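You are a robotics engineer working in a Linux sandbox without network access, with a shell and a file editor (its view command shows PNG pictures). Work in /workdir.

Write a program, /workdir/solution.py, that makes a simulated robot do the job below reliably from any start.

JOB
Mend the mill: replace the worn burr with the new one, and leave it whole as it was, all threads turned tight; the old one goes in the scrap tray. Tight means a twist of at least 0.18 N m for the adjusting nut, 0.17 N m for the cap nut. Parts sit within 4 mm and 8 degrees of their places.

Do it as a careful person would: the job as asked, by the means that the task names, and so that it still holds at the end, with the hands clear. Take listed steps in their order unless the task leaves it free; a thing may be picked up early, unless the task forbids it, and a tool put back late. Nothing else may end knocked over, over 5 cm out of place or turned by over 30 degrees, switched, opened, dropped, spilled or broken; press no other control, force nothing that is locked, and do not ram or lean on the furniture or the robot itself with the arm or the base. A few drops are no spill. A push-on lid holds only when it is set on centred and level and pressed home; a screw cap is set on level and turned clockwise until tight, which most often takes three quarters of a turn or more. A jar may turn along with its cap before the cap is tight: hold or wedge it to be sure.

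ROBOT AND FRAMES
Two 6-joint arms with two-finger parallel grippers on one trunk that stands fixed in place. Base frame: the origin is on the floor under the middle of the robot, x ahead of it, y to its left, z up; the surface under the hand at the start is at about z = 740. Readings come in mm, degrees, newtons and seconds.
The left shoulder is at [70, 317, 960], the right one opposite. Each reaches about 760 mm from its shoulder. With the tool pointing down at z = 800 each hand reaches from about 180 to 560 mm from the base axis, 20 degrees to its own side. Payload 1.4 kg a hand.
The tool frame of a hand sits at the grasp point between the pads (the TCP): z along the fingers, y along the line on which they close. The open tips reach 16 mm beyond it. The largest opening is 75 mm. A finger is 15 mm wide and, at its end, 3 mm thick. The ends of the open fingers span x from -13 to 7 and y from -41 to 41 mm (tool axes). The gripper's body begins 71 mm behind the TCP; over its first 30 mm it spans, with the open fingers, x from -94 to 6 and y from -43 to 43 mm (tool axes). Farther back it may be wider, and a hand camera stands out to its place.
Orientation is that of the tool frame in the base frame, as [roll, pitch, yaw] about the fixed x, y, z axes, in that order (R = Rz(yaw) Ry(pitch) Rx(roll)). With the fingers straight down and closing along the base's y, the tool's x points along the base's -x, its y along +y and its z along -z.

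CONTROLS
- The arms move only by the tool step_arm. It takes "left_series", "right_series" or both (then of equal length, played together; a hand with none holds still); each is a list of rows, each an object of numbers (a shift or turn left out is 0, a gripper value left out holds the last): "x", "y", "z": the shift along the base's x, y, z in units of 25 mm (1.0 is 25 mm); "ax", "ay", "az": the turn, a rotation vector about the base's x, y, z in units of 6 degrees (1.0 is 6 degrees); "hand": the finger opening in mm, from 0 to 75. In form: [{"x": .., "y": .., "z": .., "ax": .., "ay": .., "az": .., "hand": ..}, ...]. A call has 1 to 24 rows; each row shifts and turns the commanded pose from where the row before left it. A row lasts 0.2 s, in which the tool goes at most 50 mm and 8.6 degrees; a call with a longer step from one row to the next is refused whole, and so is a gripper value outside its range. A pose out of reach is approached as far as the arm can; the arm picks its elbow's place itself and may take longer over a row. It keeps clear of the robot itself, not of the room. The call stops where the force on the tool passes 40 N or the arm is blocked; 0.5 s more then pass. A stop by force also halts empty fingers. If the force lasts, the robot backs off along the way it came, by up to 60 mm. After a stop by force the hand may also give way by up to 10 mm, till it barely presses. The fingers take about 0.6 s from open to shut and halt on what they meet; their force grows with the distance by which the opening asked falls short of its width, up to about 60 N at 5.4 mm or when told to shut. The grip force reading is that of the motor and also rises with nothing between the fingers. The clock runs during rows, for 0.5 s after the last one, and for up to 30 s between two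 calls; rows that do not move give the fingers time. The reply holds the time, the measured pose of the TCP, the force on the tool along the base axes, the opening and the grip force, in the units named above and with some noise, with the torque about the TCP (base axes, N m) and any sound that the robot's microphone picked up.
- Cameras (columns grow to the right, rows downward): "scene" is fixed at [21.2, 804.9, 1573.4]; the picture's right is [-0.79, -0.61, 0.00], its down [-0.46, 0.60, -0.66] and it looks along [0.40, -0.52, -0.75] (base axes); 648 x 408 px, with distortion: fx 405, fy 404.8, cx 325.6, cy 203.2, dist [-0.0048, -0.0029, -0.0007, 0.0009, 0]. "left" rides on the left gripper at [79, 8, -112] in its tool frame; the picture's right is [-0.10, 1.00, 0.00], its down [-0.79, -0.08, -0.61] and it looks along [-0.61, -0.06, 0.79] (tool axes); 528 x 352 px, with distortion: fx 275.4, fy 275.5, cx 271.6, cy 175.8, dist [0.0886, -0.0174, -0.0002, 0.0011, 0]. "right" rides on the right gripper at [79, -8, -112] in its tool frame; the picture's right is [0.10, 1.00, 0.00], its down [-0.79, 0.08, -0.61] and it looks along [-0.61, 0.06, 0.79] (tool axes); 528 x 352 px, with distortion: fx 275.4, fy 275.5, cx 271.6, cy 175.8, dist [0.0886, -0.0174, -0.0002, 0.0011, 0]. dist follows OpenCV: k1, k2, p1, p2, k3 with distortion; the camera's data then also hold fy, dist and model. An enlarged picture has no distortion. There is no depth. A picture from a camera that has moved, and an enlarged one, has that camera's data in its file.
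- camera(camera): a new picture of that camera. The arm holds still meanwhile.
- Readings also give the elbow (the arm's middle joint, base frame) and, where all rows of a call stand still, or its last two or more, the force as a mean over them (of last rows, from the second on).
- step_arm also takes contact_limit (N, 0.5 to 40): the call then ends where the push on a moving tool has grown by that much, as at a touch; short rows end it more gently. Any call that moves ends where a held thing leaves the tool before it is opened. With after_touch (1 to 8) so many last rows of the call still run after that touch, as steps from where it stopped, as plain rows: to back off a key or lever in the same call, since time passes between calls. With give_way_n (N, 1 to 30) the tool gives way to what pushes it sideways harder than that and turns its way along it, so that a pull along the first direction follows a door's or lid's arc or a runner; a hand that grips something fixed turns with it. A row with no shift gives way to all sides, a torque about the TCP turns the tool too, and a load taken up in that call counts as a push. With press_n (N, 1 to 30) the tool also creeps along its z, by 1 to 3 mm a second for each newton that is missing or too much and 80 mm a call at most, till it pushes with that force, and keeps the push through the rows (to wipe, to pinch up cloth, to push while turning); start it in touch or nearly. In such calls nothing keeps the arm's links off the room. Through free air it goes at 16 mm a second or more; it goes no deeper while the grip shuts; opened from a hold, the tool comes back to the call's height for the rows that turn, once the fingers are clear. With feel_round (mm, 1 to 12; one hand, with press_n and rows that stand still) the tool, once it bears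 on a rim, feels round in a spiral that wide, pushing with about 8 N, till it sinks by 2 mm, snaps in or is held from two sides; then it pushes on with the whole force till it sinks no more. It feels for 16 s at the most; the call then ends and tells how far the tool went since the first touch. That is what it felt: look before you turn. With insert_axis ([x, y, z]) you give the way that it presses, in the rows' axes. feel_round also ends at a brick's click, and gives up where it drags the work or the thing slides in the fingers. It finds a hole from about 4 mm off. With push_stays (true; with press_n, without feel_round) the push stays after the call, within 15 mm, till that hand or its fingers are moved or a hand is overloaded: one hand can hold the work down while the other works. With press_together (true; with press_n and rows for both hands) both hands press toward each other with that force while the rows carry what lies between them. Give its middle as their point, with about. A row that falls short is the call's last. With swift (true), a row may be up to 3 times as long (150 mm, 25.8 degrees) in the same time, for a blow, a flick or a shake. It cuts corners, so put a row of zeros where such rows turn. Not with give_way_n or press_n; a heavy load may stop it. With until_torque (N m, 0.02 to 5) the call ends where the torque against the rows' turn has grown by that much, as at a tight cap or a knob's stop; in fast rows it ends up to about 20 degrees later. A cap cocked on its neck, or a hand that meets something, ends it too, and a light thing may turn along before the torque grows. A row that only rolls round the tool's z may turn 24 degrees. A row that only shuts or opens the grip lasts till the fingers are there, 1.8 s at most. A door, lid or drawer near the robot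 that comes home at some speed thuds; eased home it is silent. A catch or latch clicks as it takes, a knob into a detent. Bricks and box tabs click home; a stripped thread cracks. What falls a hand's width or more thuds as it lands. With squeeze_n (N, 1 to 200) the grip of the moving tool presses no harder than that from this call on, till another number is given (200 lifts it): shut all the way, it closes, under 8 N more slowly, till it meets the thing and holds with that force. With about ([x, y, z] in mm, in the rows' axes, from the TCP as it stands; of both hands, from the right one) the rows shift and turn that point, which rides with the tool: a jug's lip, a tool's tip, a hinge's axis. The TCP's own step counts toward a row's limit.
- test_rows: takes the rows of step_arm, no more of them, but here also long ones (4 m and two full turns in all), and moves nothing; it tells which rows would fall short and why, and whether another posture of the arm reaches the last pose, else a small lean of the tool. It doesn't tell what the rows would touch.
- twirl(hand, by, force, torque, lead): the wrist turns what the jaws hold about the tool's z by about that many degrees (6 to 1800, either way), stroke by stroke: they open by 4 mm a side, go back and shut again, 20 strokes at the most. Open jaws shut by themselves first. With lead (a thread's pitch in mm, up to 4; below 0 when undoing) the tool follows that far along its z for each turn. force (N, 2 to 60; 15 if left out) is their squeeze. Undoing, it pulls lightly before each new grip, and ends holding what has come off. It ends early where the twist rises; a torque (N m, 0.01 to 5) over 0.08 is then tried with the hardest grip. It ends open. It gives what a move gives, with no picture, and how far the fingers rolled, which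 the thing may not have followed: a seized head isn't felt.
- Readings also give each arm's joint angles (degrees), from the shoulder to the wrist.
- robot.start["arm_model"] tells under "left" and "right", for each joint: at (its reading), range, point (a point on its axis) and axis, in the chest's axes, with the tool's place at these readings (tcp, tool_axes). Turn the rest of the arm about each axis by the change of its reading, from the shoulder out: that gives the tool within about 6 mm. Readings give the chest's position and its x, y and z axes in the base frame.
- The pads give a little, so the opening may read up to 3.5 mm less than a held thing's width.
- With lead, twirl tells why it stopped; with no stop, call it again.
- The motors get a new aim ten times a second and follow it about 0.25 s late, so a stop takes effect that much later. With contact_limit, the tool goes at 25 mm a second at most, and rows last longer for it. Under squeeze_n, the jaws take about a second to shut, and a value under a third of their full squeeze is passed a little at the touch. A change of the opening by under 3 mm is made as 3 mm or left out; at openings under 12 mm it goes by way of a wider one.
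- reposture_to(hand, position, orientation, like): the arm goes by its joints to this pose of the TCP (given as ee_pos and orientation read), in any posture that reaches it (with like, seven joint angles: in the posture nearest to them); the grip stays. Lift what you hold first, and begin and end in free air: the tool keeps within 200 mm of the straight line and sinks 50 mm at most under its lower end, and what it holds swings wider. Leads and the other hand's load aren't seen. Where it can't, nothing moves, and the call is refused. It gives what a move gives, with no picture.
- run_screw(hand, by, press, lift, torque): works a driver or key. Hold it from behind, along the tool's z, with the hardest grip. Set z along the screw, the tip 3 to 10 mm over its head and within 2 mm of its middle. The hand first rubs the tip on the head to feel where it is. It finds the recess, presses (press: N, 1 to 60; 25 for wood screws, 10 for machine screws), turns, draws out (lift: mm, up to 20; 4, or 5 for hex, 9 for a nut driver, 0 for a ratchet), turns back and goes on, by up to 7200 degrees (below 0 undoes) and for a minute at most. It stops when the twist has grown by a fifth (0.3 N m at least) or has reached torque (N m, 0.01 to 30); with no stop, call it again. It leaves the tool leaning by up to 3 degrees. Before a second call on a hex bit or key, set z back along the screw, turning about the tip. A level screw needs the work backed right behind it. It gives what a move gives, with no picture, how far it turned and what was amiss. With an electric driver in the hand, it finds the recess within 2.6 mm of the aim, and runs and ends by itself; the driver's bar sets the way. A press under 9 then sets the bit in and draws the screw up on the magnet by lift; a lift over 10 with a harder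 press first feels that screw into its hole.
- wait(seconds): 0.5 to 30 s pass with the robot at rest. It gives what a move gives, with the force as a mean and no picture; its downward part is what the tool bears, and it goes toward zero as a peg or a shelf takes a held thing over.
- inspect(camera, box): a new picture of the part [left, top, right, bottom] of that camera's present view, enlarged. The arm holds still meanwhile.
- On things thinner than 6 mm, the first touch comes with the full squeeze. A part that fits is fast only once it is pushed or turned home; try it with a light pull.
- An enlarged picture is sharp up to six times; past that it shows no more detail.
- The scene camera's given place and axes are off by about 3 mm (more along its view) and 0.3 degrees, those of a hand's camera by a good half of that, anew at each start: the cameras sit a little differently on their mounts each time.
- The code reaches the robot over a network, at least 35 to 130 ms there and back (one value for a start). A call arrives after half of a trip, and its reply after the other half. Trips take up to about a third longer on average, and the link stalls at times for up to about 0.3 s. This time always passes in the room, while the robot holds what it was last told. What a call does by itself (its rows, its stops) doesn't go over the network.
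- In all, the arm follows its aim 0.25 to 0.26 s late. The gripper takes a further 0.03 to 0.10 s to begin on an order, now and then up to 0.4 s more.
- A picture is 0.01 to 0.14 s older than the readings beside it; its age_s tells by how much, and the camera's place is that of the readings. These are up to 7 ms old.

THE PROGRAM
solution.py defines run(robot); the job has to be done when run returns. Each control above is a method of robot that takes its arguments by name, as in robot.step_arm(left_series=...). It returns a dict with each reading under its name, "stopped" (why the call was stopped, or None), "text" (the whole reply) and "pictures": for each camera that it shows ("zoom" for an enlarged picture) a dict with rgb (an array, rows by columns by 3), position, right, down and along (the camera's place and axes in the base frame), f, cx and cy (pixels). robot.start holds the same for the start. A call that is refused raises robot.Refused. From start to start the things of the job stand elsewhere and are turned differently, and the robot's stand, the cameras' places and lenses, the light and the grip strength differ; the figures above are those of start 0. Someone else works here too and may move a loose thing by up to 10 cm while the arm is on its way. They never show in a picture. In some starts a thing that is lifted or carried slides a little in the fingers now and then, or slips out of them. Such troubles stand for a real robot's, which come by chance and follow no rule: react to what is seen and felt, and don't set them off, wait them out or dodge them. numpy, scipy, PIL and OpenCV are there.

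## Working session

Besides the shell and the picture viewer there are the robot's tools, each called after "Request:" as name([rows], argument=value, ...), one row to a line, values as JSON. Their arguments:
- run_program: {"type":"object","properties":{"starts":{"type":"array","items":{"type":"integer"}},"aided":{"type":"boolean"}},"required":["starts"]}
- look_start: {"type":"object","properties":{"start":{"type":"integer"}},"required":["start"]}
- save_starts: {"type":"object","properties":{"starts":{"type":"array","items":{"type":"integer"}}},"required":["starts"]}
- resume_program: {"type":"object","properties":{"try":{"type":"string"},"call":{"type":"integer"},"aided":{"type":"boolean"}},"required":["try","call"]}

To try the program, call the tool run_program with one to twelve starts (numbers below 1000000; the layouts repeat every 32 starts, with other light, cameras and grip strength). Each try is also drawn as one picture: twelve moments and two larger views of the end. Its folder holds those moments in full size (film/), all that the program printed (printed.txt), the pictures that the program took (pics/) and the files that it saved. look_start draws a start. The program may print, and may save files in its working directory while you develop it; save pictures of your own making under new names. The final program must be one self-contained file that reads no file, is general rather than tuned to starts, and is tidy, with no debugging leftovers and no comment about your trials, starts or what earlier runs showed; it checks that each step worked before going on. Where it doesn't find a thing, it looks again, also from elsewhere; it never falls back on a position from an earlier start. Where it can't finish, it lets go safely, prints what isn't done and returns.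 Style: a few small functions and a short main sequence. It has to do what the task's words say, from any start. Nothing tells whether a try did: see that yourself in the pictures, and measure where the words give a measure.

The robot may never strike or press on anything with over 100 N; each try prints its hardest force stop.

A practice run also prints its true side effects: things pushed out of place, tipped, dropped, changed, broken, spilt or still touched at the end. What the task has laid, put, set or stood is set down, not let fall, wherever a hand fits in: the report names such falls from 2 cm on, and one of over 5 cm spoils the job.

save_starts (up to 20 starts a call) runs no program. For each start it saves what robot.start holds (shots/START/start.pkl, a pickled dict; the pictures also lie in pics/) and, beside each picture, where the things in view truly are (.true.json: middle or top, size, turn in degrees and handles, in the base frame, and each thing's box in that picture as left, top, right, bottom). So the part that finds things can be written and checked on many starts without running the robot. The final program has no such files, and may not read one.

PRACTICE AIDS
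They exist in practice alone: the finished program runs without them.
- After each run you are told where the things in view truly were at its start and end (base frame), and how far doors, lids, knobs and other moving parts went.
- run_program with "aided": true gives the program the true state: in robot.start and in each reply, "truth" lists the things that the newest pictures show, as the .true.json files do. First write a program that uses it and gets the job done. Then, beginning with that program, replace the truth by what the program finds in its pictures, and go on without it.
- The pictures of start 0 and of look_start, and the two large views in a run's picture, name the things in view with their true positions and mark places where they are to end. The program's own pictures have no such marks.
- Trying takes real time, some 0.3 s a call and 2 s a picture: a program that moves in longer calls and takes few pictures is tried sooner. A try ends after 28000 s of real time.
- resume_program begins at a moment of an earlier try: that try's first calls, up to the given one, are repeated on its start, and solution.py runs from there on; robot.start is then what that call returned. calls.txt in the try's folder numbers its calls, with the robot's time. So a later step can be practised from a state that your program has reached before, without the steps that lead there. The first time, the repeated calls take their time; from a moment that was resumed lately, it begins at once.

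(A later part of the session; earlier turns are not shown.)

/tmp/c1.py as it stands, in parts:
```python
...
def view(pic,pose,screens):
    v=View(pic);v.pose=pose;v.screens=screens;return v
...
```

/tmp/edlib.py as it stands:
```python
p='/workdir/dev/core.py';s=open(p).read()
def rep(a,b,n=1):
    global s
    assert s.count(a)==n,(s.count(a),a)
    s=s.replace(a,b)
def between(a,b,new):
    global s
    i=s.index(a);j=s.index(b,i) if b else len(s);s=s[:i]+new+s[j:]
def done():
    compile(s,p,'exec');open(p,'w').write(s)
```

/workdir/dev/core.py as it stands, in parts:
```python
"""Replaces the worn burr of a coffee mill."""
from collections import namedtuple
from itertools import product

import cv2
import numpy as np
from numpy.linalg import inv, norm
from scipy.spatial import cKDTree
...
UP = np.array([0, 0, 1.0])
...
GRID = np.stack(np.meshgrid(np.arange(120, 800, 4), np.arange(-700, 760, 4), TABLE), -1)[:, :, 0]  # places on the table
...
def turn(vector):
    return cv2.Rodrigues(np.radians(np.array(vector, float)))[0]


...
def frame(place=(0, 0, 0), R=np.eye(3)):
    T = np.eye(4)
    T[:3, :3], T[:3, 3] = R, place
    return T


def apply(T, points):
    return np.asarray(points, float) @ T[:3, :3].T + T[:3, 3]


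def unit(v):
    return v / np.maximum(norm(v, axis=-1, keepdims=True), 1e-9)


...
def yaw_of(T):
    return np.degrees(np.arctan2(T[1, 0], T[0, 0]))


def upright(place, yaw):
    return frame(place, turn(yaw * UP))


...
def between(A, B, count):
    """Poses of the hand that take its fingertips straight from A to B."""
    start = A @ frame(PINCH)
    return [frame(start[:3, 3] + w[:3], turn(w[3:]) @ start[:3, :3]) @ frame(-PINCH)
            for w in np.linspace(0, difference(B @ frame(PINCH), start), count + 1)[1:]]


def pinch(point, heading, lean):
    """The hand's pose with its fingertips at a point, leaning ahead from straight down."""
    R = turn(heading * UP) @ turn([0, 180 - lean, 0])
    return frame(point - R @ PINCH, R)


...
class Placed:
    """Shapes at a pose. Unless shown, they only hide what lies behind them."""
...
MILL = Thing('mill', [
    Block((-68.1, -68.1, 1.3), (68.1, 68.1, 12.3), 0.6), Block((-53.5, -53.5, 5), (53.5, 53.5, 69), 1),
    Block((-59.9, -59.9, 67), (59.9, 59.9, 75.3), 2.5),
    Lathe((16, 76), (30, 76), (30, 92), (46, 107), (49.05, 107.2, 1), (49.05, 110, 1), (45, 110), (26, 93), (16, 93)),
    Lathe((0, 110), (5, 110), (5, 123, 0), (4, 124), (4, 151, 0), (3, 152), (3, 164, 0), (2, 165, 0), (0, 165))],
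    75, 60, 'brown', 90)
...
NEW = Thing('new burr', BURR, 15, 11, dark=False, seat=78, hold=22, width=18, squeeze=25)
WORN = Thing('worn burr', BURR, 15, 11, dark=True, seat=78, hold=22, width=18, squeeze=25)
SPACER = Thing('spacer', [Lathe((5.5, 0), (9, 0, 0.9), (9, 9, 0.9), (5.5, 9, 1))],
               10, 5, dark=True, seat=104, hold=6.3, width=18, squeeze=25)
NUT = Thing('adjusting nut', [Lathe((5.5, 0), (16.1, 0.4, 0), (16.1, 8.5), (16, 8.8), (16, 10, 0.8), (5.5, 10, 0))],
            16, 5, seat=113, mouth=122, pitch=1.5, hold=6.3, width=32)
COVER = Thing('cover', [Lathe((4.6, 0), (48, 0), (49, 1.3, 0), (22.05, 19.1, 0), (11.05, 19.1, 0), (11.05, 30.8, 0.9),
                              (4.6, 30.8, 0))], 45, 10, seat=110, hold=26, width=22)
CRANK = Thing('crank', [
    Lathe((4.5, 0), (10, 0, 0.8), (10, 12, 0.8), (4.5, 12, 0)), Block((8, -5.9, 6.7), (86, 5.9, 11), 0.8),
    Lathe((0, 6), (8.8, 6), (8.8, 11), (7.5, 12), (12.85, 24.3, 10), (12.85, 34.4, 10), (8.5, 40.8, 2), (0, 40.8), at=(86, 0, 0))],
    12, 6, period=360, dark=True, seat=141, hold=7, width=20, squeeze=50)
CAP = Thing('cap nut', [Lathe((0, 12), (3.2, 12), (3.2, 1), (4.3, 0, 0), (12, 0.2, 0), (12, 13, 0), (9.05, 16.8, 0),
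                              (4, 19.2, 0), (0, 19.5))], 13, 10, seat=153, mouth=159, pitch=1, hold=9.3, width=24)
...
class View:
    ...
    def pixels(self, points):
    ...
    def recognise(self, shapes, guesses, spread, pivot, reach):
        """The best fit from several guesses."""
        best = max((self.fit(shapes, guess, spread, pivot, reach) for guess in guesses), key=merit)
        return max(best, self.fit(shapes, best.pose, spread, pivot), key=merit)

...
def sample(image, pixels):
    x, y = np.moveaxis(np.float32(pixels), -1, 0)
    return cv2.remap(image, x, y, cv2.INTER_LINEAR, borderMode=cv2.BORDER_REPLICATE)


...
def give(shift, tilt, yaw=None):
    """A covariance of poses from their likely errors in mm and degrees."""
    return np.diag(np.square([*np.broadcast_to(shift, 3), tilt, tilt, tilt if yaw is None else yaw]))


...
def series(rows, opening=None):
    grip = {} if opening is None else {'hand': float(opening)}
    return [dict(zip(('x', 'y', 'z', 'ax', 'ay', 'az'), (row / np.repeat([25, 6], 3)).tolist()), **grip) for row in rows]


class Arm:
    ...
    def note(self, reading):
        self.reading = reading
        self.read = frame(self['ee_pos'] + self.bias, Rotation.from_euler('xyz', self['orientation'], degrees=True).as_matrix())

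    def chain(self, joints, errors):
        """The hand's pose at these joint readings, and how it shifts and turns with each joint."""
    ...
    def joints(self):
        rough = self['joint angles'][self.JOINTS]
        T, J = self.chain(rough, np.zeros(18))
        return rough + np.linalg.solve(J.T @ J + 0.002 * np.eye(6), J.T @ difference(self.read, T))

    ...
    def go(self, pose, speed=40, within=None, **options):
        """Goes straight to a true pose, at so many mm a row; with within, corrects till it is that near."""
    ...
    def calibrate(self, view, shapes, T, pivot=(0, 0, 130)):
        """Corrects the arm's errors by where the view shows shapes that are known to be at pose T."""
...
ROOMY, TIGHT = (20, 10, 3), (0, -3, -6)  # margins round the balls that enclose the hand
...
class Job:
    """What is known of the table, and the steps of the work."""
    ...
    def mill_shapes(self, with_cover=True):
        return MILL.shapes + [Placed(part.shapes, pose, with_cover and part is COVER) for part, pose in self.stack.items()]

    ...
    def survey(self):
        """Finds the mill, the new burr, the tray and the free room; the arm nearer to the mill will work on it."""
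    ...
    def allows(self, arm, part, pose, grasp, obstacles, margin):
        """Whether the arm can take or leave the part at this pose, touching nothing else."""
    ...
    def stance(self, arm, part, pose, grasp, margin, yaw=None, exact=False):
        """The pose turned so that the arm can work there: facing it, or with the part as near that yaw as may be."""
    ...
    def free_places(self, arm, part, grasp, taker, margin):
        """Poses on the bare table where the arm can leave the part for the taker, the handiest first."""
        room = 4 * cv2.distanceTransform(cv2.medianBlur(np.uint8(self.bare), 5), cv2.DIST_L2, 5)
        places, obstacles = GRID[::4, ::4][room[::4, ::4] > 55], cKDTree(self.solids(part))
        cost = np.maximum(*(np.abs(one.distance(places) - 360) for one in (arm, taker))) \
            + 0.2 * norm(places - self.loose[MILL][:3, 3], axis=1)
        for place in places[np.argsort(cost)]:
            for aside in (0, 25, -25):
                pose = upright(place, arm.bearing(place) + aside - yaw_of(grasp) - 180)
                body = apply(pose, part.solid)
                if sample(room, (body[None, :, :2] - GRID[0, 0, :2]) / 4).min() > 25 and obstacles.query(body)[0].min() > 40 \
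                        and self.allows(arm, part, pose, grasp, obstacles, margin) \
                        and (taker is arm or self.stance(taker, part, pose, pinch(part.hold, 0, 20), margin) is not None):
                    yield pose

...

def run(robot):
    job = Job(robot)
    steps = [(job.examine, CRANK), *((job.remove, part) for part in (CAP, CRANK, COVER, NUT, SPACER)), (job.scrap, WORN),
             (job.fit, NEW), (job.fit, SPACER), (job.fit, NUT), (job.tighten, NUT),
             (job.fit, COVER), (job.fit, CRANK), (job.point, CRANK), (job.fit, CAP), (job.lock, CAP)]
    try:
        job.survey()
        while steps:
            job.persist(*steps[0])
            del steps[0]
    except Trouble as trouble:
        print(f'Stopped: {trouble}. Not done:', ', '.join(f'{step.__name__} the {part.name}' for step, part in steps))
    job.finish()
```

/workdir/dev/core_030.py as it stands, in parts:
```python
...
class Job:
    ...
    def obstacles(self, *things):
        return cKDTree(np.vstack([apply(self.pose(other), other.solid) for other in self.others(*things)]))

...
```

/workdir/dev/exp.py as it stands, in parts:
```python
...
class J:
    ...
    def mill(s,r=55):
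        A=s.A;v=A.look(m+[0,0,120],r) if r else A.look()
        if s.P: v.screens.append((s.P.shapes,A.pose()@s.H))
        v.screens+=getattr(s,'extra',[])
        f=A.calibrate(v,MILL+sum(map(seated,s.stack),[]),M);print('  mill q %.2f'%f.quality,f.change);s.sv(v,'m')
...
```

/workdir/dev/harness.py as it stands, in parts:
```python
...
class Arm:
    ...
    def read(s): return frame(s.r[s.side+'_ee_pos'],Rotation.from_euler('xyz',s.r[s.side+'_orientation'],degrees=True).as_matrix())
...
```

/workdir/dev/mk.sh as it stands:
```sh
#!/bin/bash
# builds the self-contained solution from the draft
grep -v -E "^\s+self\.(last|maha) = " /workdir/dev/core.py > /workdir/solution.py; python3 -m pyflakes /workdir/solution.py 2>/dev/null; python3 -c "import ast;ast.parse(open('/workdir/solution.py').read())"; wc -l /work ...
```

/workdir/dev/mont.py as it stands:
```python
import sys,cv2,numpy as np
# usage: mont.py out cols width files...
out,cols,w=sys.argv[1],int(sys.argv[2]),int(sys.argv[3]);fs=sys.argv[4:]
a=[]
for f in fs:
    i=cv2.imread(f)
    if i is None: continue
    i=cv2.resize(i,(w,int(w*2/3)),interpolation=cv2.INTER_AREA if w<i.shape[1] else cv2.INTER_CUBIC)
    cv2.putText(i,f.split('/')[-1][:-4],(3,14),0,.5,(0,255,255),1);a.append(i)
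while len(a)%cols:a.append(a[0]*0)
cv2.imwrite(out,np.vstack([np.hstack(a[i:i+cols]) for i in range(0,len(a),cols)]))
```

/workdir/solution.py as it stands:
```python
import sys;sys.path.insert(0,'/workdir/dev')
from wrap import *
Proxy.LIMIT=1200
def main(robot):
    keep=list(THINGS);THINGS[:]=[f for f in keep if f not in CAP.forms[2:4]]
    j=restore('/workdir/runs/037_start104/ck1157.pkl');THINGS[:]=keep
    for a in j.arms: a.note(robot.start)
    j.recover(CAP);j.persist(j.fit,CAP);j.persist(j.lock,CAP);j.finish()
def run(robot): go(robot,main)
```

```bash
cd /workdir; ls start0/pics pics | head -20; ls runs | head -20; ls runs/00[1-4]*/ | head -40
```

```text
pics:

start0/pics:
000_left.json
000_left.png
000_right.json
000_right.png
000_scene.json
000_scene.png
003_start13
004_start14
005_start22
005_start3
006_start14
006_start21
006_start7
007_start14
008_start14
009_start14
010_start14
011_start14
012_start14
013_start14
014_start14
015_start14
016_start14
017_start14
018_start14
019_start14
runs/003_start13/:
a.png
b.png
burr.png
c.png
calls.txt
d.png
e.png
film
film.png
mill.png
pics
printed.txt
solution.py

runs/004_start14/:
calls.txt
film
film.png
pics
printed.txt
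solution.py
```

View /workdir/start0/pics/000_scene.png

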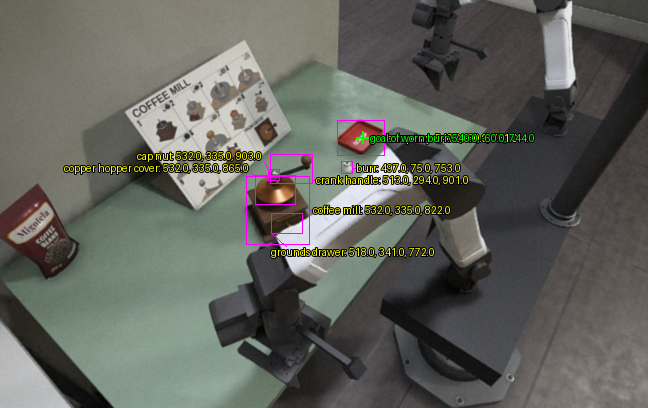

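```bash
cd /workdir; python3 dev/mont.py /tmp/m.png 3 520 runs/003_start13/[a-e].png
```

```text
(no output)
```

View /tmp/m.png

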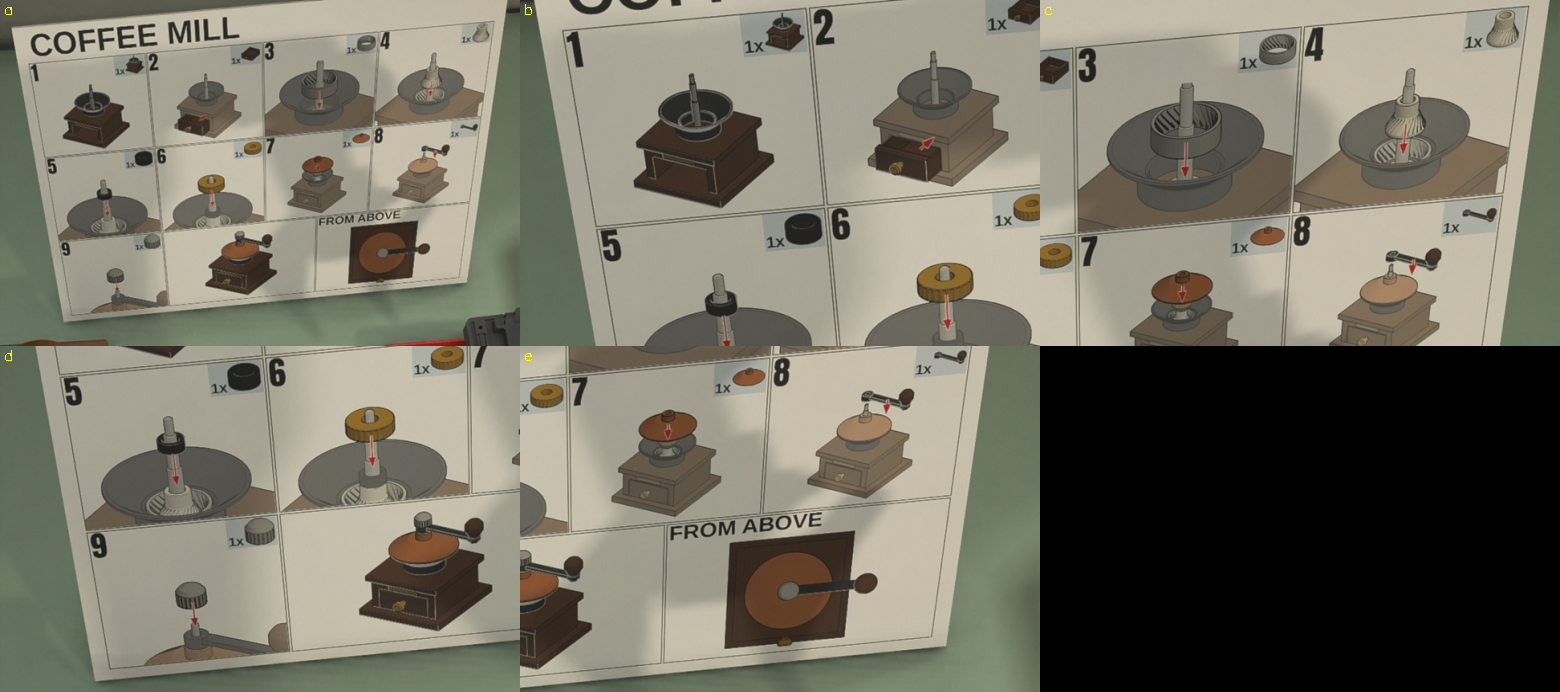

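```bash
cd /workdir; dev/mk.sh; awk 'length>125{print FILENAME":"NR": "length}' solution.py | wc -l; awk 'length>120{print NR": "$0}' solution.py | cut -c1-150; python3 - <<'EOF'
import ast,re,collections
s=open('/workdir/solution.py').read();t=ast.parse(s)
names=[n.name for n in ast.walk(t) if isinstance(n,(ast.FunctionDef,ast.ClassDef))]
names+=[x.id for n in t.body if isinstance(n,ast.Assign) for x in n.targets if isinstance(x,ast.Name)]
for n in set(names):
    if len(re.findall(r'\b'+n+r'\b',s))<2: print('unused',n)
at=collections.Counter(n.attr for n in ast.walk(t) if isinstance(n,ast.Attribute) and isinstance(n.ctx,ast.Load))
print({n.attr for n in ast.walk(t) if isinstance(n,ast.Attribute) and isinstance(n.ctx,ast.Store) and not at[n.attr]})
print(sorted(((n.end_lineno-n.lineno+1,n.name) for n in ast.walk(t) if isinstance(n,ast.FunctionDef)),reverse=True)[:12])
print([n.name for n in ast.walk(t) if isinstance(n,ast.FunctionDef) and not ast.get_docstring(n) and n.end_lineno-n.lineno>4])
EOF
```

```text
1305 /workdir/solution.py
13
255:     Lathe((0, 6), (8.8, 6), (8.8, 11), (7.5, 12), (12.85, 24.3, 10), (12.85, 34.4, 10), (8.5, 40.8, 2), (0, 40.8), at=(86, 0, 0))],
304:         steps = np.concatenate([np.geomspace(0.6, 150, 44)[:, None] / length, 1 - np.arange(90, 160, 4)[:, None] / length], 1)
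323:         """The places on the table that show a patch of that colour and size, beside the known points; the clearest first."""
347:         return points, unit(self.pixels(apply(T, points + 0.1 * along)) - self.pixels(apply(T, points)))[:, ::-1] * [1, -1]
360:         return d[best] + np.clip((a - c) / np.minimum(a - 2 * b + c, -1e-6), -2, 2) / 4, peaks.any(1) * b * b / (b * b + 0.01)
439:     return [dict(zip(('x', 'y', 'z', 'ax', 'ay', 'az'), (row / np.repeat([25, 6], 3)).tolist()), **grip) for row in rows]
455:         self.zero, self.range, points, axes = (np.array(model[key])[self.JOINTS] for key in ('at', 'range', 'point', 'axis'))
467:         self.read = frame(self['ee_pos'] + self.bias, Rotation.from_euler('xyz', self['orientation'], degrees=True).as_matrix())
550:         return joints is not None and (np.abs(joints[:, None] - self.range.mean(1)[:, None]) < np.diff(self.range) / 2 - 3).all() \
584:             half = np.array([1.5, 1]) * np.clip(radius * self.wide.picture['f'] / norm(point - self.wide.pose[:3, 3]), 30, 170)
625: LOOKOUTS = [(260, -20), (260, -50), (260, 12), (260, 45), (170, 0), (170, -40), (390, -35), (390, -10), (390, -55), (390, 20)]
643:         self.stack = {part: frame(part.seat * UP) for part in (WORN, SPACER, NUT, COVER, CRANK, CAP)}  # the poses on the mill
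687:         return MILL.shapes + [Placed(part.shapes, pose, with_cover and part is COVER) for part, pose in self.stack.items()]
695:         return any(self.arm.calibrate(view, self.mill_shapes(shown), self.loose[MILL]) for shown in (with_cover, not with_cover))
712:         """The form and the pose of a thing that shows on the table in a wide view, with a fit better than best; else None."""
736:         """Calibrates the arm on the mill: from a lookout that shows it, then from near by. The first arm places the mill."""
829:         too_deep = max(TABLE - 4.5 - fit.pose[2, 3], 0)  # the distance is the least sure, and nothing lies below the table
840:         slid = view.recognise(part.shapes, [pose @ upright(part.hold, 0) @ frame(R=turn([0, tilt, 0])) @ frame(-part.hold)
898:                 if sample(room, (body[None, :, :2] - GRID[0, 0, :2]) / 4).min() > 25 and obstacles.query(body)[0].min() > 40 \
900:                         and (taker is arm or self.stance(taker, part, pose, pinch(part.hold, 0, 20), margin) is not None):
917:         ways = [(reached, margin) for margins in (ROOMY, TIGHT) for reached in dict.fromkeys([goal, None]) for margin in margins]
922:                 source = self.stance(arm, part, pose, grasp, margin, yaw_of(pose) if part.period else None, part in self.loose)
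929:         """An arm, its grasp on a fallen part and that grasp tipped, and the poses at which it takes and leaves the part.
1020:         """Lowers the held part till it bears on the table or the tray, and lets it go. Held askew, it may bear early."""
1039:         ring = np.array([point + turn(angle * UP) @ [radius, 0, 0] for angle in range(0, 360, 10) for radius in (21, 26)])
1212:         """Takes a part to its goal (None for anywhere on the table) or a step nearer to it; tells whether it is there."""
1295:     steps = [(job.examine, CRANK), *((job.remove, part) for part in (CAP, CRANK, COVER, NUT, SPACER)), (job.scrap, WORN),
unused __getitem__
set()
[(28, 'fit'), (26, 'put_on'), (23, 'spot'), (21, 'swing_crank'), (20, 'calibrate'), (19, 'survey'), (19, 'edges'), (18, 'empty_hand'), (18, 'allows'), (17, 'screw'), (17, 'persist'), (16, 'measure')]
['run', '__init__', 'edges', 'edges', '__init__', '__init__', 'pixels', 'shows', '__init__', 'call', '__init__', 'put_in_tray']
```

```bash
cd /workdir; cp dev/core.py dev/core_041.py; cat > /tmp/e1.py <<'EOF'
exec(open('/tmp/edlib.py').read())
rep('''"""Replaces the worn burr of a coffee mill."""
''','''"""Replaces the worn burr of a coffee mill.

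Things are found by fitting their shapes to the edges in the hand cameras' pictures. The mill is also the landmark
on which each arm learns how far its readings are off. Every step is checked by sight or by feel; after a setback
the part is looked for again, stood up if it fell over, and the step is repeated. Units are mm, degrees and N.
"""
''')
rep('''(8.5, 40.8, 2), (0, 40.8), at=(86, 0, 0))],
    12, 6, period''','''(8.5, 40.8, 2), (0, 40.8),
          at=(86, 0, 0))], 12, 6, period''')
rep('''        steps = np.concatenate([np.geomspace(0.6, 150, 44)[:, None] / length, 1 - np.arange(90, 160, 4)[:, None] / length], 1)
''','''        near_points, near_camera = np.geomspace(0.6, 150, 44)[:, None], np.arange(90, 160, 4)[:, None]
        steps = np.concatenate([near_points / length, 1 - near_camera / length], 1)
''')
rep('''"""The places on the table that show a patch of that colour and size, beside the known points; the clearest first."""''',
    '''"""Places on the table with a patch of that colour and size, beside the known points; the clearest first."""''')
rep('''        return points, unit(self.pixels(apply(T, points + 0.1 * along)) - self.pixels(apply(T, points)))[:, ::-1] * [1, -1]
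''','''        tangents = unit(self.pixels(apply(T, points + 0.1 * along)) - self.pixels(apply(T, points)))
        return points, tangents[:, ::-1] * [1, -1]
''')
rep('''        return d[best] + np.clip((a - c) / np.minimum(a - 2 * b + c, -1e-6), -2, 2) / 4, peaks.any(1) * b * b / (b * b + 0.01)
''','''        offsets = d[best] + np.clip((a - c) / np.minimum(a - 2 * b + c, -1e-6), -2, 2) / 4
        return offsets, peaks.any(1) * b * b / (b * b + 0.01)
''')
rep('''    grip = {} if opening is None else {'hand': float(opening)}
    return [dict(zip(('x', 'y', 'z', 'ax', 'ay', 'az'), (row / np.repeat([25, 6], 3)).tolist()), **grip) for row in rows]
''','''    """Rows of shifts (mm) and turns (degrees) in the form that the robot takes."""
    keys, grip = ('x', 'y', 'z', 'ax', 'ay', 'az'), {} if opening is None else {'hand': float(opening)}
    return [dict(zip(keys, (row / np.repeat([25, 6], 3)).tolist()), **grip) for row in rows]
''')
rep('''        self.zero, self.range, points, axes = (np.array(model[key])[self.JOINTS] for key in ('at', 'range', 'point', 'axis'))
''','''        self.zero, self.range, points, axes = (np.array(model[key])[self.JOINTS]
                                               for key in ('at', 'range', 'point', 'axis'))
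''')
rep('''        self.reading = reading
        self.read = frame(self['ee_pos'] + self.bias, Rotation.from_euler('xyz', self['orientation'], degrees=True).as_matrix())
''','''        self.reading = reading
        axes = Rotation.from_euler('xyz', self['orientation'], degrees=True).as_matrix()
        self.read = frame(self['ee_pos'] + self.bias, axes)
''')
rep('''        return joints is not None and (np.abs(joints[:, None] - self.range.mean(1)[:, None]) < np.diff(self.range) / 2 - 3).all() \\
            and joints[2] + min(self.errors[2], 0) > 40
''','''        return joints is not None and (self.range[:, 0] + 3 < joints).all() and (joints < self.range[:, 1] - 3).all() \\
            and joints[2] + min(self.errors[2], 0) > 40
''')
rep('''            half = np.array([1.5, 1]) * np.clip(radius * self.wide.picture['f'] / norm(point - self.wide.pose[:3, 3]), 30, 170)
''','''            size = radius * self.wide.picture['f'] / norm(point - self.wide.pose[:3, 3])
            half = np.array([1.5, 1]) * np.clip(size, 30, 170)
''')
rep('''(170, -40), (390, -35), (390, -10), (390, -55), (390, 20)]
''','''(170, -40),
            (390, -35), (390, -10), (390, -55), (390, 20)]  # from a shoulder: radius and bearing
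''')
rep('''        self.stack = {part: frame(part.seat * UP) for part in (WORN, SPACER, NUT, COVER, CRANK, CAP)}  # the poses on the mill
        self.held = {}  # the pose in the hand
''','''        self.stack = {part: frame(part.seat * UP) for part in (WORN, SPACER, NUT, COVER, CRANK, CAP)}  # on the mill
        self.held = {}  # in the hand
''')
rep('''        return MILL.shapes + [Placed(part.shapes, pose, with_cover and part is COVER) for part, pose in self.stack.items()]
''','''        return MILL.shapes + [Placed(part.shapes, pose, with_cover and part is COVER)
                              for part, pose in self.stack.items()]
''')
rep('''        return any(self.arm.calibrate(view, self.mill_shapes(shown), self.loose[MILL]) for shown in (with_cover, not with_cover))
''','''        return any(self.arm.calibrate(view, self.mill_shapes(shown), self.loose[MILL])
                   for shown in (with_cover, not with_cover))
''')
rep('''"""The form and the pose of a thing that shows on the table in a wide view, with a fit better than best; else None."""''',
    '''"""The form and the pose of a thing that shows on the table in a wide view, if its fit is better than best."""''')
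rep('''"""Calibrates the arm on the mill: from a lookout that shows it, then from near by. The first arm places the mill."""''',
    '''"""Calibrates the arm on the mill, from a lookout and then from near by. The first arm places the mill."""''')
rep('''  # the distance is the least sure, and nothing lies below the table''','''  # no part lies below the table''')
rep('''        slid = view.recognise(part.shapes, [pose @ upright(part.hold, 0) @ frame(R=turn([0, tilt, 0])) @ frame(-part.hold)
                                            for tilt in (0, -12, 12)], give((4, 1, 4), 8, yaw), part.hold, 7)
''','''        tilted = [pose @ frame(part.hold, turn([0, tilt, 0])) @ frame(-part.hold) for tilt in (0, -12, 12)]
        slid = view.recognise(part.shapes, tilted, give((4, 1, 4), 8, yaw), part.hold, 7)
''')
rep('''                if sample(room, (body[None, :, :2] - GRID[0, 0, :2]) / 4).min() > 25 and obstacles.query(body)[0].min() > 40 \\
                        and self.allows(arm, part, pose, grasp, obstacles, margin) \\
                        and (taker is arm or self.stance(taker, part, pose, pinch(part.hold, 0, 20), margin) is not None):
                    yield pose
''','''                roomy = sample(room, (body[None, :, :2] - GRID[0, 0, :2]) / 4).min() > 25 \\
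                    and obstacles.query(body)[0].min() > 40 and self.allows(arm, part, pose, grasp, obstacles, margin)
                if roomy and (taker is arm or self.stance(taker, part, pose, retake, margin) is not None):
                    yield pose
''')
rep('''            + 0.2 * norm(places - self.loose[MILL][:3, 3], axis=1)
''','''            + 0.2 * norm(places - self.loose[MILL][:3, 3], axis=1)
        retake = pinch(part.hold, 0, 20)
''')
rep('''        ways = [(reached, margin) for margins in (ROOMY, TIGHT) for reached in dict.fromkeys([goal, None]) for margin in margins]
''','''        goals, yaw = dict.fromkeys([goal, None]), yaw_of(pose) if part.period else None
        ways = [(reached, margin) for margins in (ROOMY, TIGHT) for reached in goals for margin in margins]
''')
rep('''self.stance(arm, part, pose, grasp, margin, yaw_of(pose) if part.period else None, part in self.loose)''',
    '''self.stance(arm, part, pose, grasp, margin, yaw, part in self.loose)''')
rep('''"""An arm, its grasp on a fallen part and that grasp tipped, and the poses at which it takes and leaves the part.
''','''"""An arm, its grasp on a fallen part, that grasp tipped, and the poses at which it takes and leaves the part.
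''')
rep('''"""Lowers the held part till it bears on the table or the tray, and lets it go. Held askew, it may bear early."""''',
    '''"""Lowers the held part till it bears on the table or the tray, and lets go. Askew, it may bear early."""''')
rep('''        ring = np.array([point + turn(angle * UP) @ [radius, 0, 0] for angle in range(0, 360, 10) for radius in (21, 26)])
''','''        ring = point + np.array([turn(angle * UP) @ [r, 0, 0] for angle in range(0, 360, 10) for r in (21, 26)])
''')
rep('''"""Takes a part to its goal (None for anywhere on the table) or a step nearer to it; tells whether it is there."""''',
    '''"""Takes a part to its goal (None for anywhere on the table) or a step nearer; tells whether it is there."""''')
between('def run(robot):','    try:\n        job.survey()','''def run(robot):
    job = Job(robot)
    steps = [(job.examine, CRANK),
             (job.remove, CAP), (job.remove, CRANK), (job.remove, COVER), (job.remove, NUT), (job.remove, SPACER),
             (job.scrap, WORN), (job.fit, NEW),
             (job.fit, SPACER), (job.fit, NUT), (job.tighten, NUT), (job.fit, COVER),
             (job.fit, CRANK), (job.point, CRANK), (job.fit, CAP), (job.lock, CAP)]
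''')
done()
EOF
python3 /tmp/e1.py; dev/mk.sh; awk 'length>120{print NR": "$0}' solution.py | cut -c1-150; grep -n -i -E "start[^.,) ]|trial|debug|truth|open\(|earlier|\.last|maha" solution.py | cut -c1-140; grep -n "#" solution.py | grep -v -e "-----" | cut -c1-150
```

```text
1324 /workdir/solution.py
85:    return [frame(start[:3, 3] + w[:3], turn(w[3:]) @ start[:3, :3]) @ frame(-PINCH)
417:        """The fit from one guess; if that is poor, the best from several starts around it."""
459:        self.wide = View(robot.start['pictures'][side], inv(self.read))
463:        model, chest = robot.start['arm_model'][side], np.array(robot.start['chest position'])
18:GRID = np.stack(np.meshgrid(np.arange(120, 800, 4), np.arange(-700, 760, 4), TABLE), -1)[:, :, 0]  # places on the table
19:PINCH = np.array([-0.5, 0, 12])  # where the fingertips take a part, in the tool frame
20:PLAY = 0.2  # degrees by which a joint's error changes from one pose to another
21:EYE = np.array([79, 7.6, -112.7])  # the left hand's camera, in the tool frame
264:TIP = 165  # the height of the shaft's end
265:KNOB = np.array([86, 0, 30])  # on the crank
266:SAG = frame(1.5 * UP, turn([0, 10, 0]))  # how the crank hangs on the shaft without the cap nut
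468:        # The errors: joint offsets, joint play, and shifts of the base and of the tool.
638:            (390, -35), (390, -10), (390, -55), (390, 20)]  # from a shoulder: radius and bearing
641:ROOMY, TIGHT = (20, 10, 3), (0, -3, -6)  # margins round the balls that enclose the hand
642:TIPPINGS = ((0, -30, 42), (180, 42, -30))  # the hand's heading on a fallen part, its lean before and after
643:SPAN = 50  # half of a turning stroke, in degrees
646:                 (-9, -24, -15, 17), (-1, 19, 9, 9), (-1, -19, 9, 9)])  # balls that enclose the hand: x, y, z, radius
654:        self.arm = self.arms[0]  # the one in use
655:        self.loose = {}  # the poses of the things on the table
656:        self.stack = {part: frame(part.seat * UP) for part in (WORN, SPACER, NUT, COVER, CRANK, CAP)}  # on the mill
657:        self.held = {}  # in the hand
659:        self.crank_yaw = None  # on the mill, as it was found
660:        self.drag = 0  # the torque that the joints' friction shows while a nut runs freely
661:        self.variant = 0  # changes with each setback, so that the next go differs a little
844:        too_deep = max(TABLE - 4.5 - fit.pose[2, 3], 0)  # no part lies below the table
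```

```bash
cd /workdir; sed -i 's/the best from several starts around it/the best from several guesses around it/' dev/core.py; dev/mk.sh; python3 -c "
import sys;sys.path.insert(0,'/workdir');import solution"; cp solution.py dev/sol_042.py
```

```text
1324 /workdir/solution.py
```

Request:
run_program(starts=[200,201,202,203,204,205,206,207,208,209,210,211])

```text
start 200: the program ran to its end; ended at 2847 s after 1887 calls; force stops 0; side effects: none; picture: runs/042_start200/film.png
truly, at the start (base frame, mm): coffee mill middle [418.0, 47.0, 822.0], turned -84.0 degrees; grounds drawer middle [402.0, 46.0, 772.0], turned -84.0 degrees; burr middle [455.0, -77.0, 753.0], turned -49.0 degrees; copper hopper cover middle [418.0, 48.0, 865.0], turned -84.0 degrees; crank handle middle [423.0, 3.0, 901.0], turned -84.0 degrees; cap nut middle [418.0, 47.0, 903.0], turned -84.0 degrees; scrap top [490.0, -210.0, 744.0], turned -90.0 degrees; scrap tray middle [490.0, -210.0, 751.0], turned -90.0 degrees; leaflet middle [716.0, 95.0, 873.0], turned -100.0 degrees
truly, at the end (base frame, mm): coffee mill middle [418.0, 48.0, 822.0], turned -84.0 degrees; grounds drawer middle [402.0, 46.0, 772.0], turned -84.0 degrees; copper hopper cover middle [417.0, 48.0, 865.0], turned -83.0 degrees; crank handle middle [420.0, 3.0, 901.0], turned -87.0 degrees; cap nut middle [418.0, 48.0, 903.0], turned 33.0 degrees
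Another go: stopped in row 1 (left hand): the held thing left the tool; the commanded pose is now the measured one.
Another go: the worn burr is not where it should be.

start 201: the program ran to its end; ended at 1797 s after 1222 calls; force stops 0; side effects: none; picture: runs/042_start201/film.png
truly, at the start (base frame, mm): coffee mill middle [340.0, -66.0, 822.0], turned -114.0 degrees; grounds drawer middle [325.0, -59.0, 772.0], turned -114.0 degrees; burr middle [454.0, -131.0, 753.0], turned 11.0 degrees; copper hopper cover middle [340.0, -66.0, 865.0], turned -114.0 degrees; crank handle middle [321.0, -106.0, 901.0], turned -114.0 degrees; cap nut middle [340.0, -66.0, 903.0], turned -114.0 degrees; scrap tray middle [233.0, -389.0, 751.0], turned -135.0 degrees; leaflet middle [667.0, -253.0, 873.0], turned -127.0 degrees
truly, at the end (base frame, mm): coffee mill middle [340.0, -66.0, 822.0], turned -114.0 degrees; grounds drawer middle [325.0, -59.0, 772.0], turned -114.0 degrees; copper hopper cover middle [340.0, -65.0, 865.0], turned -114.0 degrees; crank handle middle [321.0, -106.0, 901.0], turned -115.0 degrees; cap nut middle [340.0, -66.0, 903.0], turned -14.0 degrees; scrap tray middle [233.0, -389.0, 751.0], turned -135.0 degrees

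start 202: the program ran to its end; ended at 1674 s after 1238 calls; force stops 0; side effects: none; picture: runs/042_start202/film.png
truly, at the start (base frame, mm): coffee mill middle [363.0, 167.0, 822.0], turned -71.0 degrees; grounds drawer middle [348.0, 162.0, 772.0], turned -71.0 degrees; burr middle [486.0, 218.0, 753.0], turned 178.0 degrees; copper hopper cover middle [363.0, 167.0, 865.0], turned -71.0 degrees; crank handle middle [378.0, 125.0, 901.0], turned -71.0 degrees; cap nut middle [363.0, 167.0, 903.0], turned -71.0 degrees; scrap top [361.0, 1.0, 744.0], turned 2.0 degrees; leaflet middle [684.0, 150.0, 873.0], turned -92.0 degrees; scrap tray middle [361.0, 1.0, 751.0], turned 2.0 degrees
truly, at the end (base frame, mm): coffee mill middle [363.0, 167.0, 822.0], turned -71.0 degrees; grounds drawer middle [348.0, 162.0, 772.0], turned -71.0 degrees; copper hopper cover middle [364.0, 167.0, 865.0], turned -69.0 degrees; crank handle middle [379.0, 126.0, 901.0], turned -71.0 degrees; cap nut middle [363.0, 167.0, 903.0], turned 28.0 degrees; worn burr middle [360.0, 7.0, 757.0], turned -91.0 degrees; scrap top [361.0, 1.0, 744.0], turned 2.0 degrees

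start 203: the program ran to its end; ended at 1888 s after 1374 calls; force stops 0; side effects: none; picture: runs/042_start203/film.png
truly, at the start (base frame, mm): coffee mill middle [410.0, 240.0, 822.0], turned -81.0 degrees; grounds drawer middle [395.0, 237.0, 772.0], turned -81.0 degrees; burr middle [259.0, -79.0, 753.0], turned -16.0 degrees; copper hopper cover middle [410.0, 240.0, 865.0], turned -81.0 degrees; crank handle middle [418.0, 196.0, 901.0], turned -81.0 degrees; cap nut middle [410.0, 240.0, 903.0], turned -81.0 degrees; scrap top [447.0, -19.0, 744.0], turned -20.0 degrees; scrap tray middle [447.0, -19.0, 751.0], turned -20.0 degrees; leaflet middle [657.0, 169.0, 873.0], turned -88.0 degrees
truly, at the end (base frame, mm): coffee mill middle [410.0, 240.0, 822.0], turned -81.0 degrees; grounds drawer middle [395.0, 237.0, 772.0], turned -81.0 degrees; grinding ring middle [410.0, 241.0, 824.0], turned -81.0 degrees; burr middle [411.0, 240.0, 831.0], turned 28.0 degrees; spacer sleeve middle [410.0, 240.0, 848.0], turned -84.0 degrees; copper hopper cover middle [410.0, 240.0, 865.0], turned -82.0 degrees; crank handle middle [419.0, 196.0, 901.0], turned -79.0 degrees; adjusting nut middle [410.0, 240.0, 858.0], turned 23.0 degrees; cap nut middle [410.0, 240.0, 903.0], turned -75.0 degrees; worn burr middle [451.0, -15.0, 757.0], turned -110.0 degrees; scrap top [447.0, -19.0, 744.0], turned -20.0 degrees
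Another go: the new burr is not where it should be.

start 204: the program ran to its end; ended at 2232 s after 1548 calls; force stops 7, the hardest at 45 N; side effects: none; picture: runs/042_start204/film.png
truly, at the start (base frame, mm): coffee mill middle [487.0, 140.0, 822.0], turned -169.0 degrees; grounds drawer middle [484.0, 156.0, 772.0], turned -169.0 degrees; burr middle [620.0, 86.0, 753.0], turned -86.0 degrees; copper hopper cover middle [487.0, 140.0, 865.0], turned -169.0 degrees; crank handle middle [443.0, 132.0, 901.0], turned -169.0 degrees; cap nut middle [487.0, 140.0, 903.0], turned -169.0 degrees; scrap tray middle [590.0, -110.0, 751.0], turned -90.0 degrees; leaflet middle [838.0, 229.0, 873.0], turned -77.0 degrees
truly, at the end (base frame, mm): coffee mill middle [488.0, 140.0, 822.0], turned -169.0 degrees; grounds drawer middle [485.0, 156.0, 772.0], turned -169.0 degrees; copper hopper cover middle [488.0, 139.0, 865.0], turned -175.0 degrees; crank handle middle [441.0, 136.0, 895.0], turned -175.0 degrees; cap nut middle [420.0, 212.0, 750.0], turned -48.0 degrees; worn burr middle [579.0, -111.0, 757.0], turned 143.0 degrees; scrap top [590.0, -110.0, 744.0], turned -90.0 degrees
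Another go: the new burr is not where it should be.
Another go: stopped in row 5 (left hand): the held thing left the tool; the commanded pose is now the measured one.
Another go: stopped in row 1 (left hand): the force on the tool passed its limit at 45 N (the readings are from after the stop); the commanded pose is now the measured one.
Another go: stopped in row 2 (left hand): the force on the tool passed its limit at 41 N (the readings are from after the stop); the commanded pose is now the measured one.
Another go: stopped in row 1 (left hand): the force on the tool passed its limit at 40 N (the readings are from after the stop); the commanded pose is now the measured one.
Another go: the cap nut is not where it should be.
Another go: stopped in row 1 (left hand): the force on the tool passed its limit at 40 N (the readings are from after the stop); the commanded pose is now the measured one.
Another go: stopped in row 1 (left hand): the force on the tool passed its limit at 40 N (the readings are from after the stop); the commanded pose is now the measured one.
Another go: stopped in row 1 (left hand): the force on the tool passed its limit at 40 N (the readings are from after the stop); the commanded pose is now the measured one.
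Another go: stopped in row 1 (left hand): the force on the tool passed its limit at 43 N (the readings are from after the stop); the commanded pose is now the measured one.
Stopped: the cap nut resists all goes. Not done: fit the cap nut, lock the cap nut

start 205: the program ran to its end; ended at 1856 s after 1354 calls; force stops 0; side effects: none; picture: runs/042_start205/film.png
truly, at the start (base frame, mm): coffee mill middle [490.0, 133.0, 822.0], turned -91.0 degrees; grounds drawer middle [474.0, 134.0, 772.0], turned -91.0 degrees; burr middle [324.0, -46.0, 753.0], turned -56.0 degrees; copper hopper cover middle [490.0, 133.0, 865.0], turned -91.0 degrees; crank handle middle [489.0, 89.0, 901.0], turned -91.0 degrees; cap nut middle [490.0, 133.0, 903.0], turned -91.0 degrees; scrap top [490.0, -260.0, 744.0], turned -90.0 degrees; scrap tray middle [490.0, -260.0, 751.0], turned -90.0 degrees; leaflet middle [695.0, -87.0, 873.0], turned -89.0 degrees
truly, at the end (base frame, mm): coffee mill middle [490.0, 133.0, 822.0], turned -91.0 degrees; grounds drawer middle [474.0, 134.0, 772.0], turned -91.0 degrees; grinding ring middle [489.0, 133.0, 824.0], turned -91.0 degrees; burr middle [489.0, 133.0, 831.0], turned -26.0 degrees; spacer sleeve middle [490.0, 133.0, 848.0], turned -100.0 degrees; copper hopper cover middle [490.0, 133.0, 865.0], turned -92.0 degrees; crank handle middle [486.0, 89.0, 901.0], turned -95.0 degrees; adjusting nut middle [490.0, 133.0, 858.0], turned 46.0 degrees; cap nut middle [490.0, 133.0, 903.0], turned -104.0 degrees; worn burr middle [487.0, -262.0, 757.0], turned 171.0 degrees; scrap top [490.0, -260.0, 744.0], turned -90.0 degrees; scrap tray middle [490.0, -260.0, 751.0], turned -90.0 degrees
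Another go: the adjusting nut is not where it should be.

start 206: the program ran to its end; ended at 1810 s after 1308 calls; force stops 0; side effects: none; picture: runs/042_start206/film.png
truly, at the start (base frame, mm): coffee mill middle [427.0, 182.0, 822.0], turned -64.0 degrees; grounds drawer middle [412.0, 175.0, 772.0], turned -64.0 degrees; burr middle [417.0, 31.0, 753.0], turned -149.0 degrees; copper hopper cover middle [427.0, 182.0, 865.0], turned -64.0 degrees; crank handle middle [446.0, 142.0, 901.0], turned -64.0 degrees; cap nut middle [427.0, 182.0, 903.0], turned -64.0 degrees; scrap top [524.0, -142.0, 744.0], turned 93.0 degrees; scrap tray middle [524.0, -142.0, 751.0], turned 93.0 degrees; leaflet middle [731.0, -34.0, 873.0], turned -83.0 degrees
truly, at the end (base frame, mm): coffee mill middle [427.0, 182.0, 822.0], turned -64.0 degrees; grounds drawer middle [412.0, 175.0, 772.0], turned -64.0 degrees; spacer sleeve middle [427.0, 183.0, 848.0], turned -27.0 degrees; copper hopper cover middle [427.0, 183.0, 865.0], turned -64.0 degrees; crank handle middle [447.0, 143.0, 901.0], turned -64.0 degrees; cap nut middle [427.0, 182.0, 903.0], turned 31.0 degrees; worn burr middle [532.0, -146.0, 757.0], turned -131.0 degrees; scrap top [525.0, -142.0, 744.0], turned 93.0 degrees
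Another go: the spacer is not where it should be.

start 207: the program ran to its end; ended at 1856 s after 1297 calls; force stops 0; side effects: none; picture: runs/042_start207/film.png
truly, at the start (base frame, mm): coffee mill middle [349.0, 124.0, 822.0], turned -91.0 degrees; grounds drawer middle [333.0, 125.0, 772.0], turned -91.0 degrees; burr middle [525.0, -97.0, 753.0], turned 147.0 degrees; copper hopper cover middle [349.0, 124.0, 865.0], turned -91.0 degrees; crank handle middle [348.0, 80.0, 901.0], turned -91.0 degrees; cap nut middle [349.0, 124.0, 903.0], turned -91.0 degrees; scrap top [272.0, -134.0, 744.0], turned 83.0 degrees; scrap tray middle [272.0, -134.0, 751.0], turned 83.0 degrees; leaflet middle [703.0, 73.0, 873.0], turned -88.0 degrees
truly, at the end (base frame, mm): coffee mill middle [349.0, 124.0, 822.0], turned -91.0 degrees; grounds drawer middle [333.0, 125.0, 772.0], turned -91.0 degrees; copper hopper cover middle [350.0, 125.0, 865.0], turned -66.0 degrees; crank handle middle [347.0, 80.0, 901.0], turned -93.0 degrees; cap nut middle [349.0, 124.0, 903.0], turned 103.0 degrees; worn burr middle [261.0, -116.0, 757.0], turned -124.0 degrees; scrap top [272.0, -135.0, 744.0], turned 83.0 degrees; scrap tray middle [272.0, -135.0, 751.0], turned 83.0 degrees

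start 208: the program ran to its end; ended at 1968 s after 1433 calls; force stops 0; side effects: none; picture: runs/042_start208/film.png
truly, at the start (base frame, mm): coffee mill middle [399.0, 109.0, 822.0], turned -148.0 degrees; grounds drawer middle [390.0, 123.0, 772.0], turned -148.0 degrees; copper hopper cover middle [399.0, 109.0, 865.0], turned -148.0 degrees; crank handle middle [361.0, 86.0, 901.0], turned -148.0 degrees; cap nut middle [399.0, 109.0, 903.0], turned -148.0 degrees; scrap top [440.0, -110.0, 744.0], turned -90.0 degrees; scrap tray middle [440.0, -110.0, 751.0], turned -90.0 degrees; leaflet middle [694.0, 295.0, 873.0], turned -96.0 degrees
truly, at the end (base frame, mm): coffee mill middle [399.0, 109.0, 822.0], turned -149.0 degrees; grounds drawer middle [391.0, 123.0, 772.0], turned -149.0 degrees; grinding ring middle [400.0, 109.0, 824.0], turned -149.0 degrees; burr middle [400.0, 109.0, 831.0], turned 14.0 degrees; spacer sleeve middle [400.0, 109.0, 848.0], turned -148.0 degrees; copper hopper cover middle [400.0, 109.0, 865.0], turned -144.0 degrees; crank handle middle [360.0, 87.0, 901.0], turned -150.0 degrees; adjusting nut middle [399.0, 109.0, 858.0], turned 62.0 degrees; cap nut middle [399.0, 109.0, 903.0], turned -45.0 degrees; worn burr middle [442.0, -110.0, 757.0], turned -166.0 degrees; scrap top [440.0, -110.0, 744.0], turned -90.0 degrees
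Another go: the adjusting nut is not where it should be.

start 209: the program ran to its end; ended at 1858 s after 1386 calls; force stops 0; side effects: none; picture: runs/042_start209/film.png
truly, at the start (base frame, mm): coffee mill middle [532.0, 166.0, 822.0], turned -106.0 degrees; grounds drawer middle [517.0, 171.0, 772.0], turned -106.0 degrees; burr middle [448.0, -80.0, 753.0], turned 49.0 degrees; copper hopper cover middle [532.0, 166.0, 865.0], turned -106.0 degrees; crank handle middle [520.0, 123.0, 901.0], turned -107.0 degrees; cap nut middle [532.0, 166.0, 903.0], turned -106.0 degrees; scrap top [614.0, -93.0, 744.0], turned 169.0 degrees; scrap tray middle [614.0, -93.0, 751.0], turned 169.0 degrees
truly, at the end (base frame, mm): coffee mill middle [532.0, 166.0, 822.0], turned -106.0 degrees; grounds drawer middle [517.0, 171.0, 772.0], turned -106.0 degrees; copper hopper cover middle [532.0, 166.0, 865.0], turned -107.0 degrees; crank handle middle [518.0, 124.0, 901.0], turned -109.0 degrees; cap nut middle [532.0, 166.0, 903.0], turned -139.0 degrees; worn burr middle [596.0, -101.0, 757.0], turned -157.0 degrees; scrap top [614.0, -93.0, 744.0], turned 169.0 degrees

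start 210: the program ran to its end; ended at 1729 s after 1267 calls; force stops 0; side effects: none; picture: runs/042_start210/film.png
truly, at the start (base frame, mm): coffee mill middle [359.0, 217.0, 822.0], turned -105.0 degrees; grounds drawer middle [344.0, 221.0, 772.0], turned -105.0 degrees; burr middle [524.0, 118.0, 753.0], turned 64.0 degrees; copper hopper cover middle [359.0, 217.0, 865.0], turned -105.0 degrees; crank handle middle [348.0, 174.0, 901.0], turned -105.0 degrees; cap nut middle [359.0, 217.0, 903.0], turned -105.0 degrees; scrap top [494.0, 3.0, 744.0], turned 72.0 degrees; leaflet middle [687.0, 137.0, 873.0], turned -91.0 degrees; scrap tray middle [494.0, 3.0, 751.0], turned 72.0 degrees
truly, at the end (base frame, mm): coffee mill middle [360.0, 217.0, 822.0], turned -105.0 degrees; grounds drawer middle [344.0, 222.0, 772.0], turned -105.0 degrees; copper hopper cover middle [360.0, 217.0, 865.0], turned -104.0 degrees; crank handle middle [347.0, 174.0, 901.0], turned -107.0 degrees; cap nut middle [360.0, 217.0, 903.0], turned -107.0 degrees; worn burr middle [495.0, 1.0, 757.0], turned -124.0 degrees; scrap top [495.0, 3.0, 744.0], turned 72.0 degrees

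start 211: the program ran to its end; ended at 1875 s after 1288 calls; force stops 0; side effects: none; picture: runs/042_start211/film.png
truly, at the start (base frame, mm): coffee mill middle [464.0, 142.0, 822.0], turned -62.0 degrees; grounds drawer middle [450.0, 134.0, 772.0], turned -62.0 degrees; burr middle [314.0, 214.0, 753.0], turned 62.0 degrees; copper hopper cover middle [464.0, 142.0, 865.0], turned -62.0 degrees; crank handle middle [485.0, 102.0, 901.0], turned -62.0 degrees; cap nut middle [464.0, 142.0, 903.0], turned -62.0 degrees; scrap top [382.0, -78.0, 744.0], turned 178.0 degrees; scrap tray middle [382.0, -78.0, 751.0], turned 178.0 degrees; leaflet middle [693.0, 108.0, 873.0], turned -88.0 degrees
truly, at the end (base frame, mm): coffee mill middle [464.0, 142.0, 822.0], turned -62.0 degrees; grounds drawer middle [450.0, 134.0, 772.0], turned -62.0 degrees; copper hopper cover middle [464.0, 142.0, 865.0], turned -64.0 degrees; crank handle middle [483.0, 101.0, 901.0], turned -64.0 degrees; cap nut middle [464.0, 142.0, 903.0], turned -67.0 degrees; worn burr middle [380.0, -70.0, 757.0], turned -91.0 degrees; scrap top [382.0, -78.0, 744.0], turned 178.0 degrees
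```

```bash
cd /workdir; ls runs/042_start204 runs/042_start204/film; ls runs/042_start204/pics | wc -l; ls runs/042_start204/pics | tail -30 | tr '\n' ' '; cat runs/042_start204/printed.txt | cut -c1-100; tail -5 runs/042_start204/calls.txt
```

```text
runs/042_start204:
calls.txt
film
film.png
pics
printed.txt
solution.py

runs/042_start204/film:
00_0s.png
01_46s.png
02_113s.png
03_190s.png
04_301s.png
05_571s.png
06_711s.png
07_975s.png
08_1199s.png
09_1478s.png
10_2018s.png
11_2232s.png
596
885_zoom.json 885_zoom.png 889_zoom.json 889_zoom.png 895_zoom.json 895_zoom.png 906_zoom.json 906_zoom.png 911_zoom.json 911_zoom.png 912_zoom.json 912_zoom.png 914_zoom.json 914_zoom.png 941_zoom.json 941_zoom.png 942_zoom.json 942_zoom.png 946_zoom.json 946_zoom.png 949_zoom.json 949_zoom.png 957_zoom.json 957_zoom.png 963_zoom.json 963_zoom.png 964_zoom.json 964_zoom.png 969_zoom.json 969_zoom.png Another go: the new burr is not where it should be.
Another go: stopped in row 5 (left hand): the held thing left the tool; the commanded pose is now th
Another go: stopped in row 1 (left hand): the force on the tool passed its limit at 45 N (the readin
Another go: stopped in row 2 (left hand): the force on the tool passed its limit at 41 N (the readin
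Another go: stopped in row 1 (left hand): the force on the tool passed its limit at 40 N (the readin
Another go: the cap nut is not where it should be.
Another go: stopped in row 1 (left hand): the force on the tool passed its limit at 40 N (the readin
Another go: stopped in row 1 (left hand): the force on the tool passed its limit at 40 N (the readin
Another go: stopped in row 1 (left hand): the force on the tool passed its limit at 40 N (the readin
Another go: stopped in row 1 (left hand): the force on the tool passed its limit at 43 N (the readin
Stopped: the cap nut resists all goes. Not done: fit the cap nut, lock the cap nut
1544 2224.0 s step_arm
1545 2226.0 s step_arm
1546 2227.6 s step_arm
1547 2231.1 s step_arm
1548 2231.9 s step_arm
```

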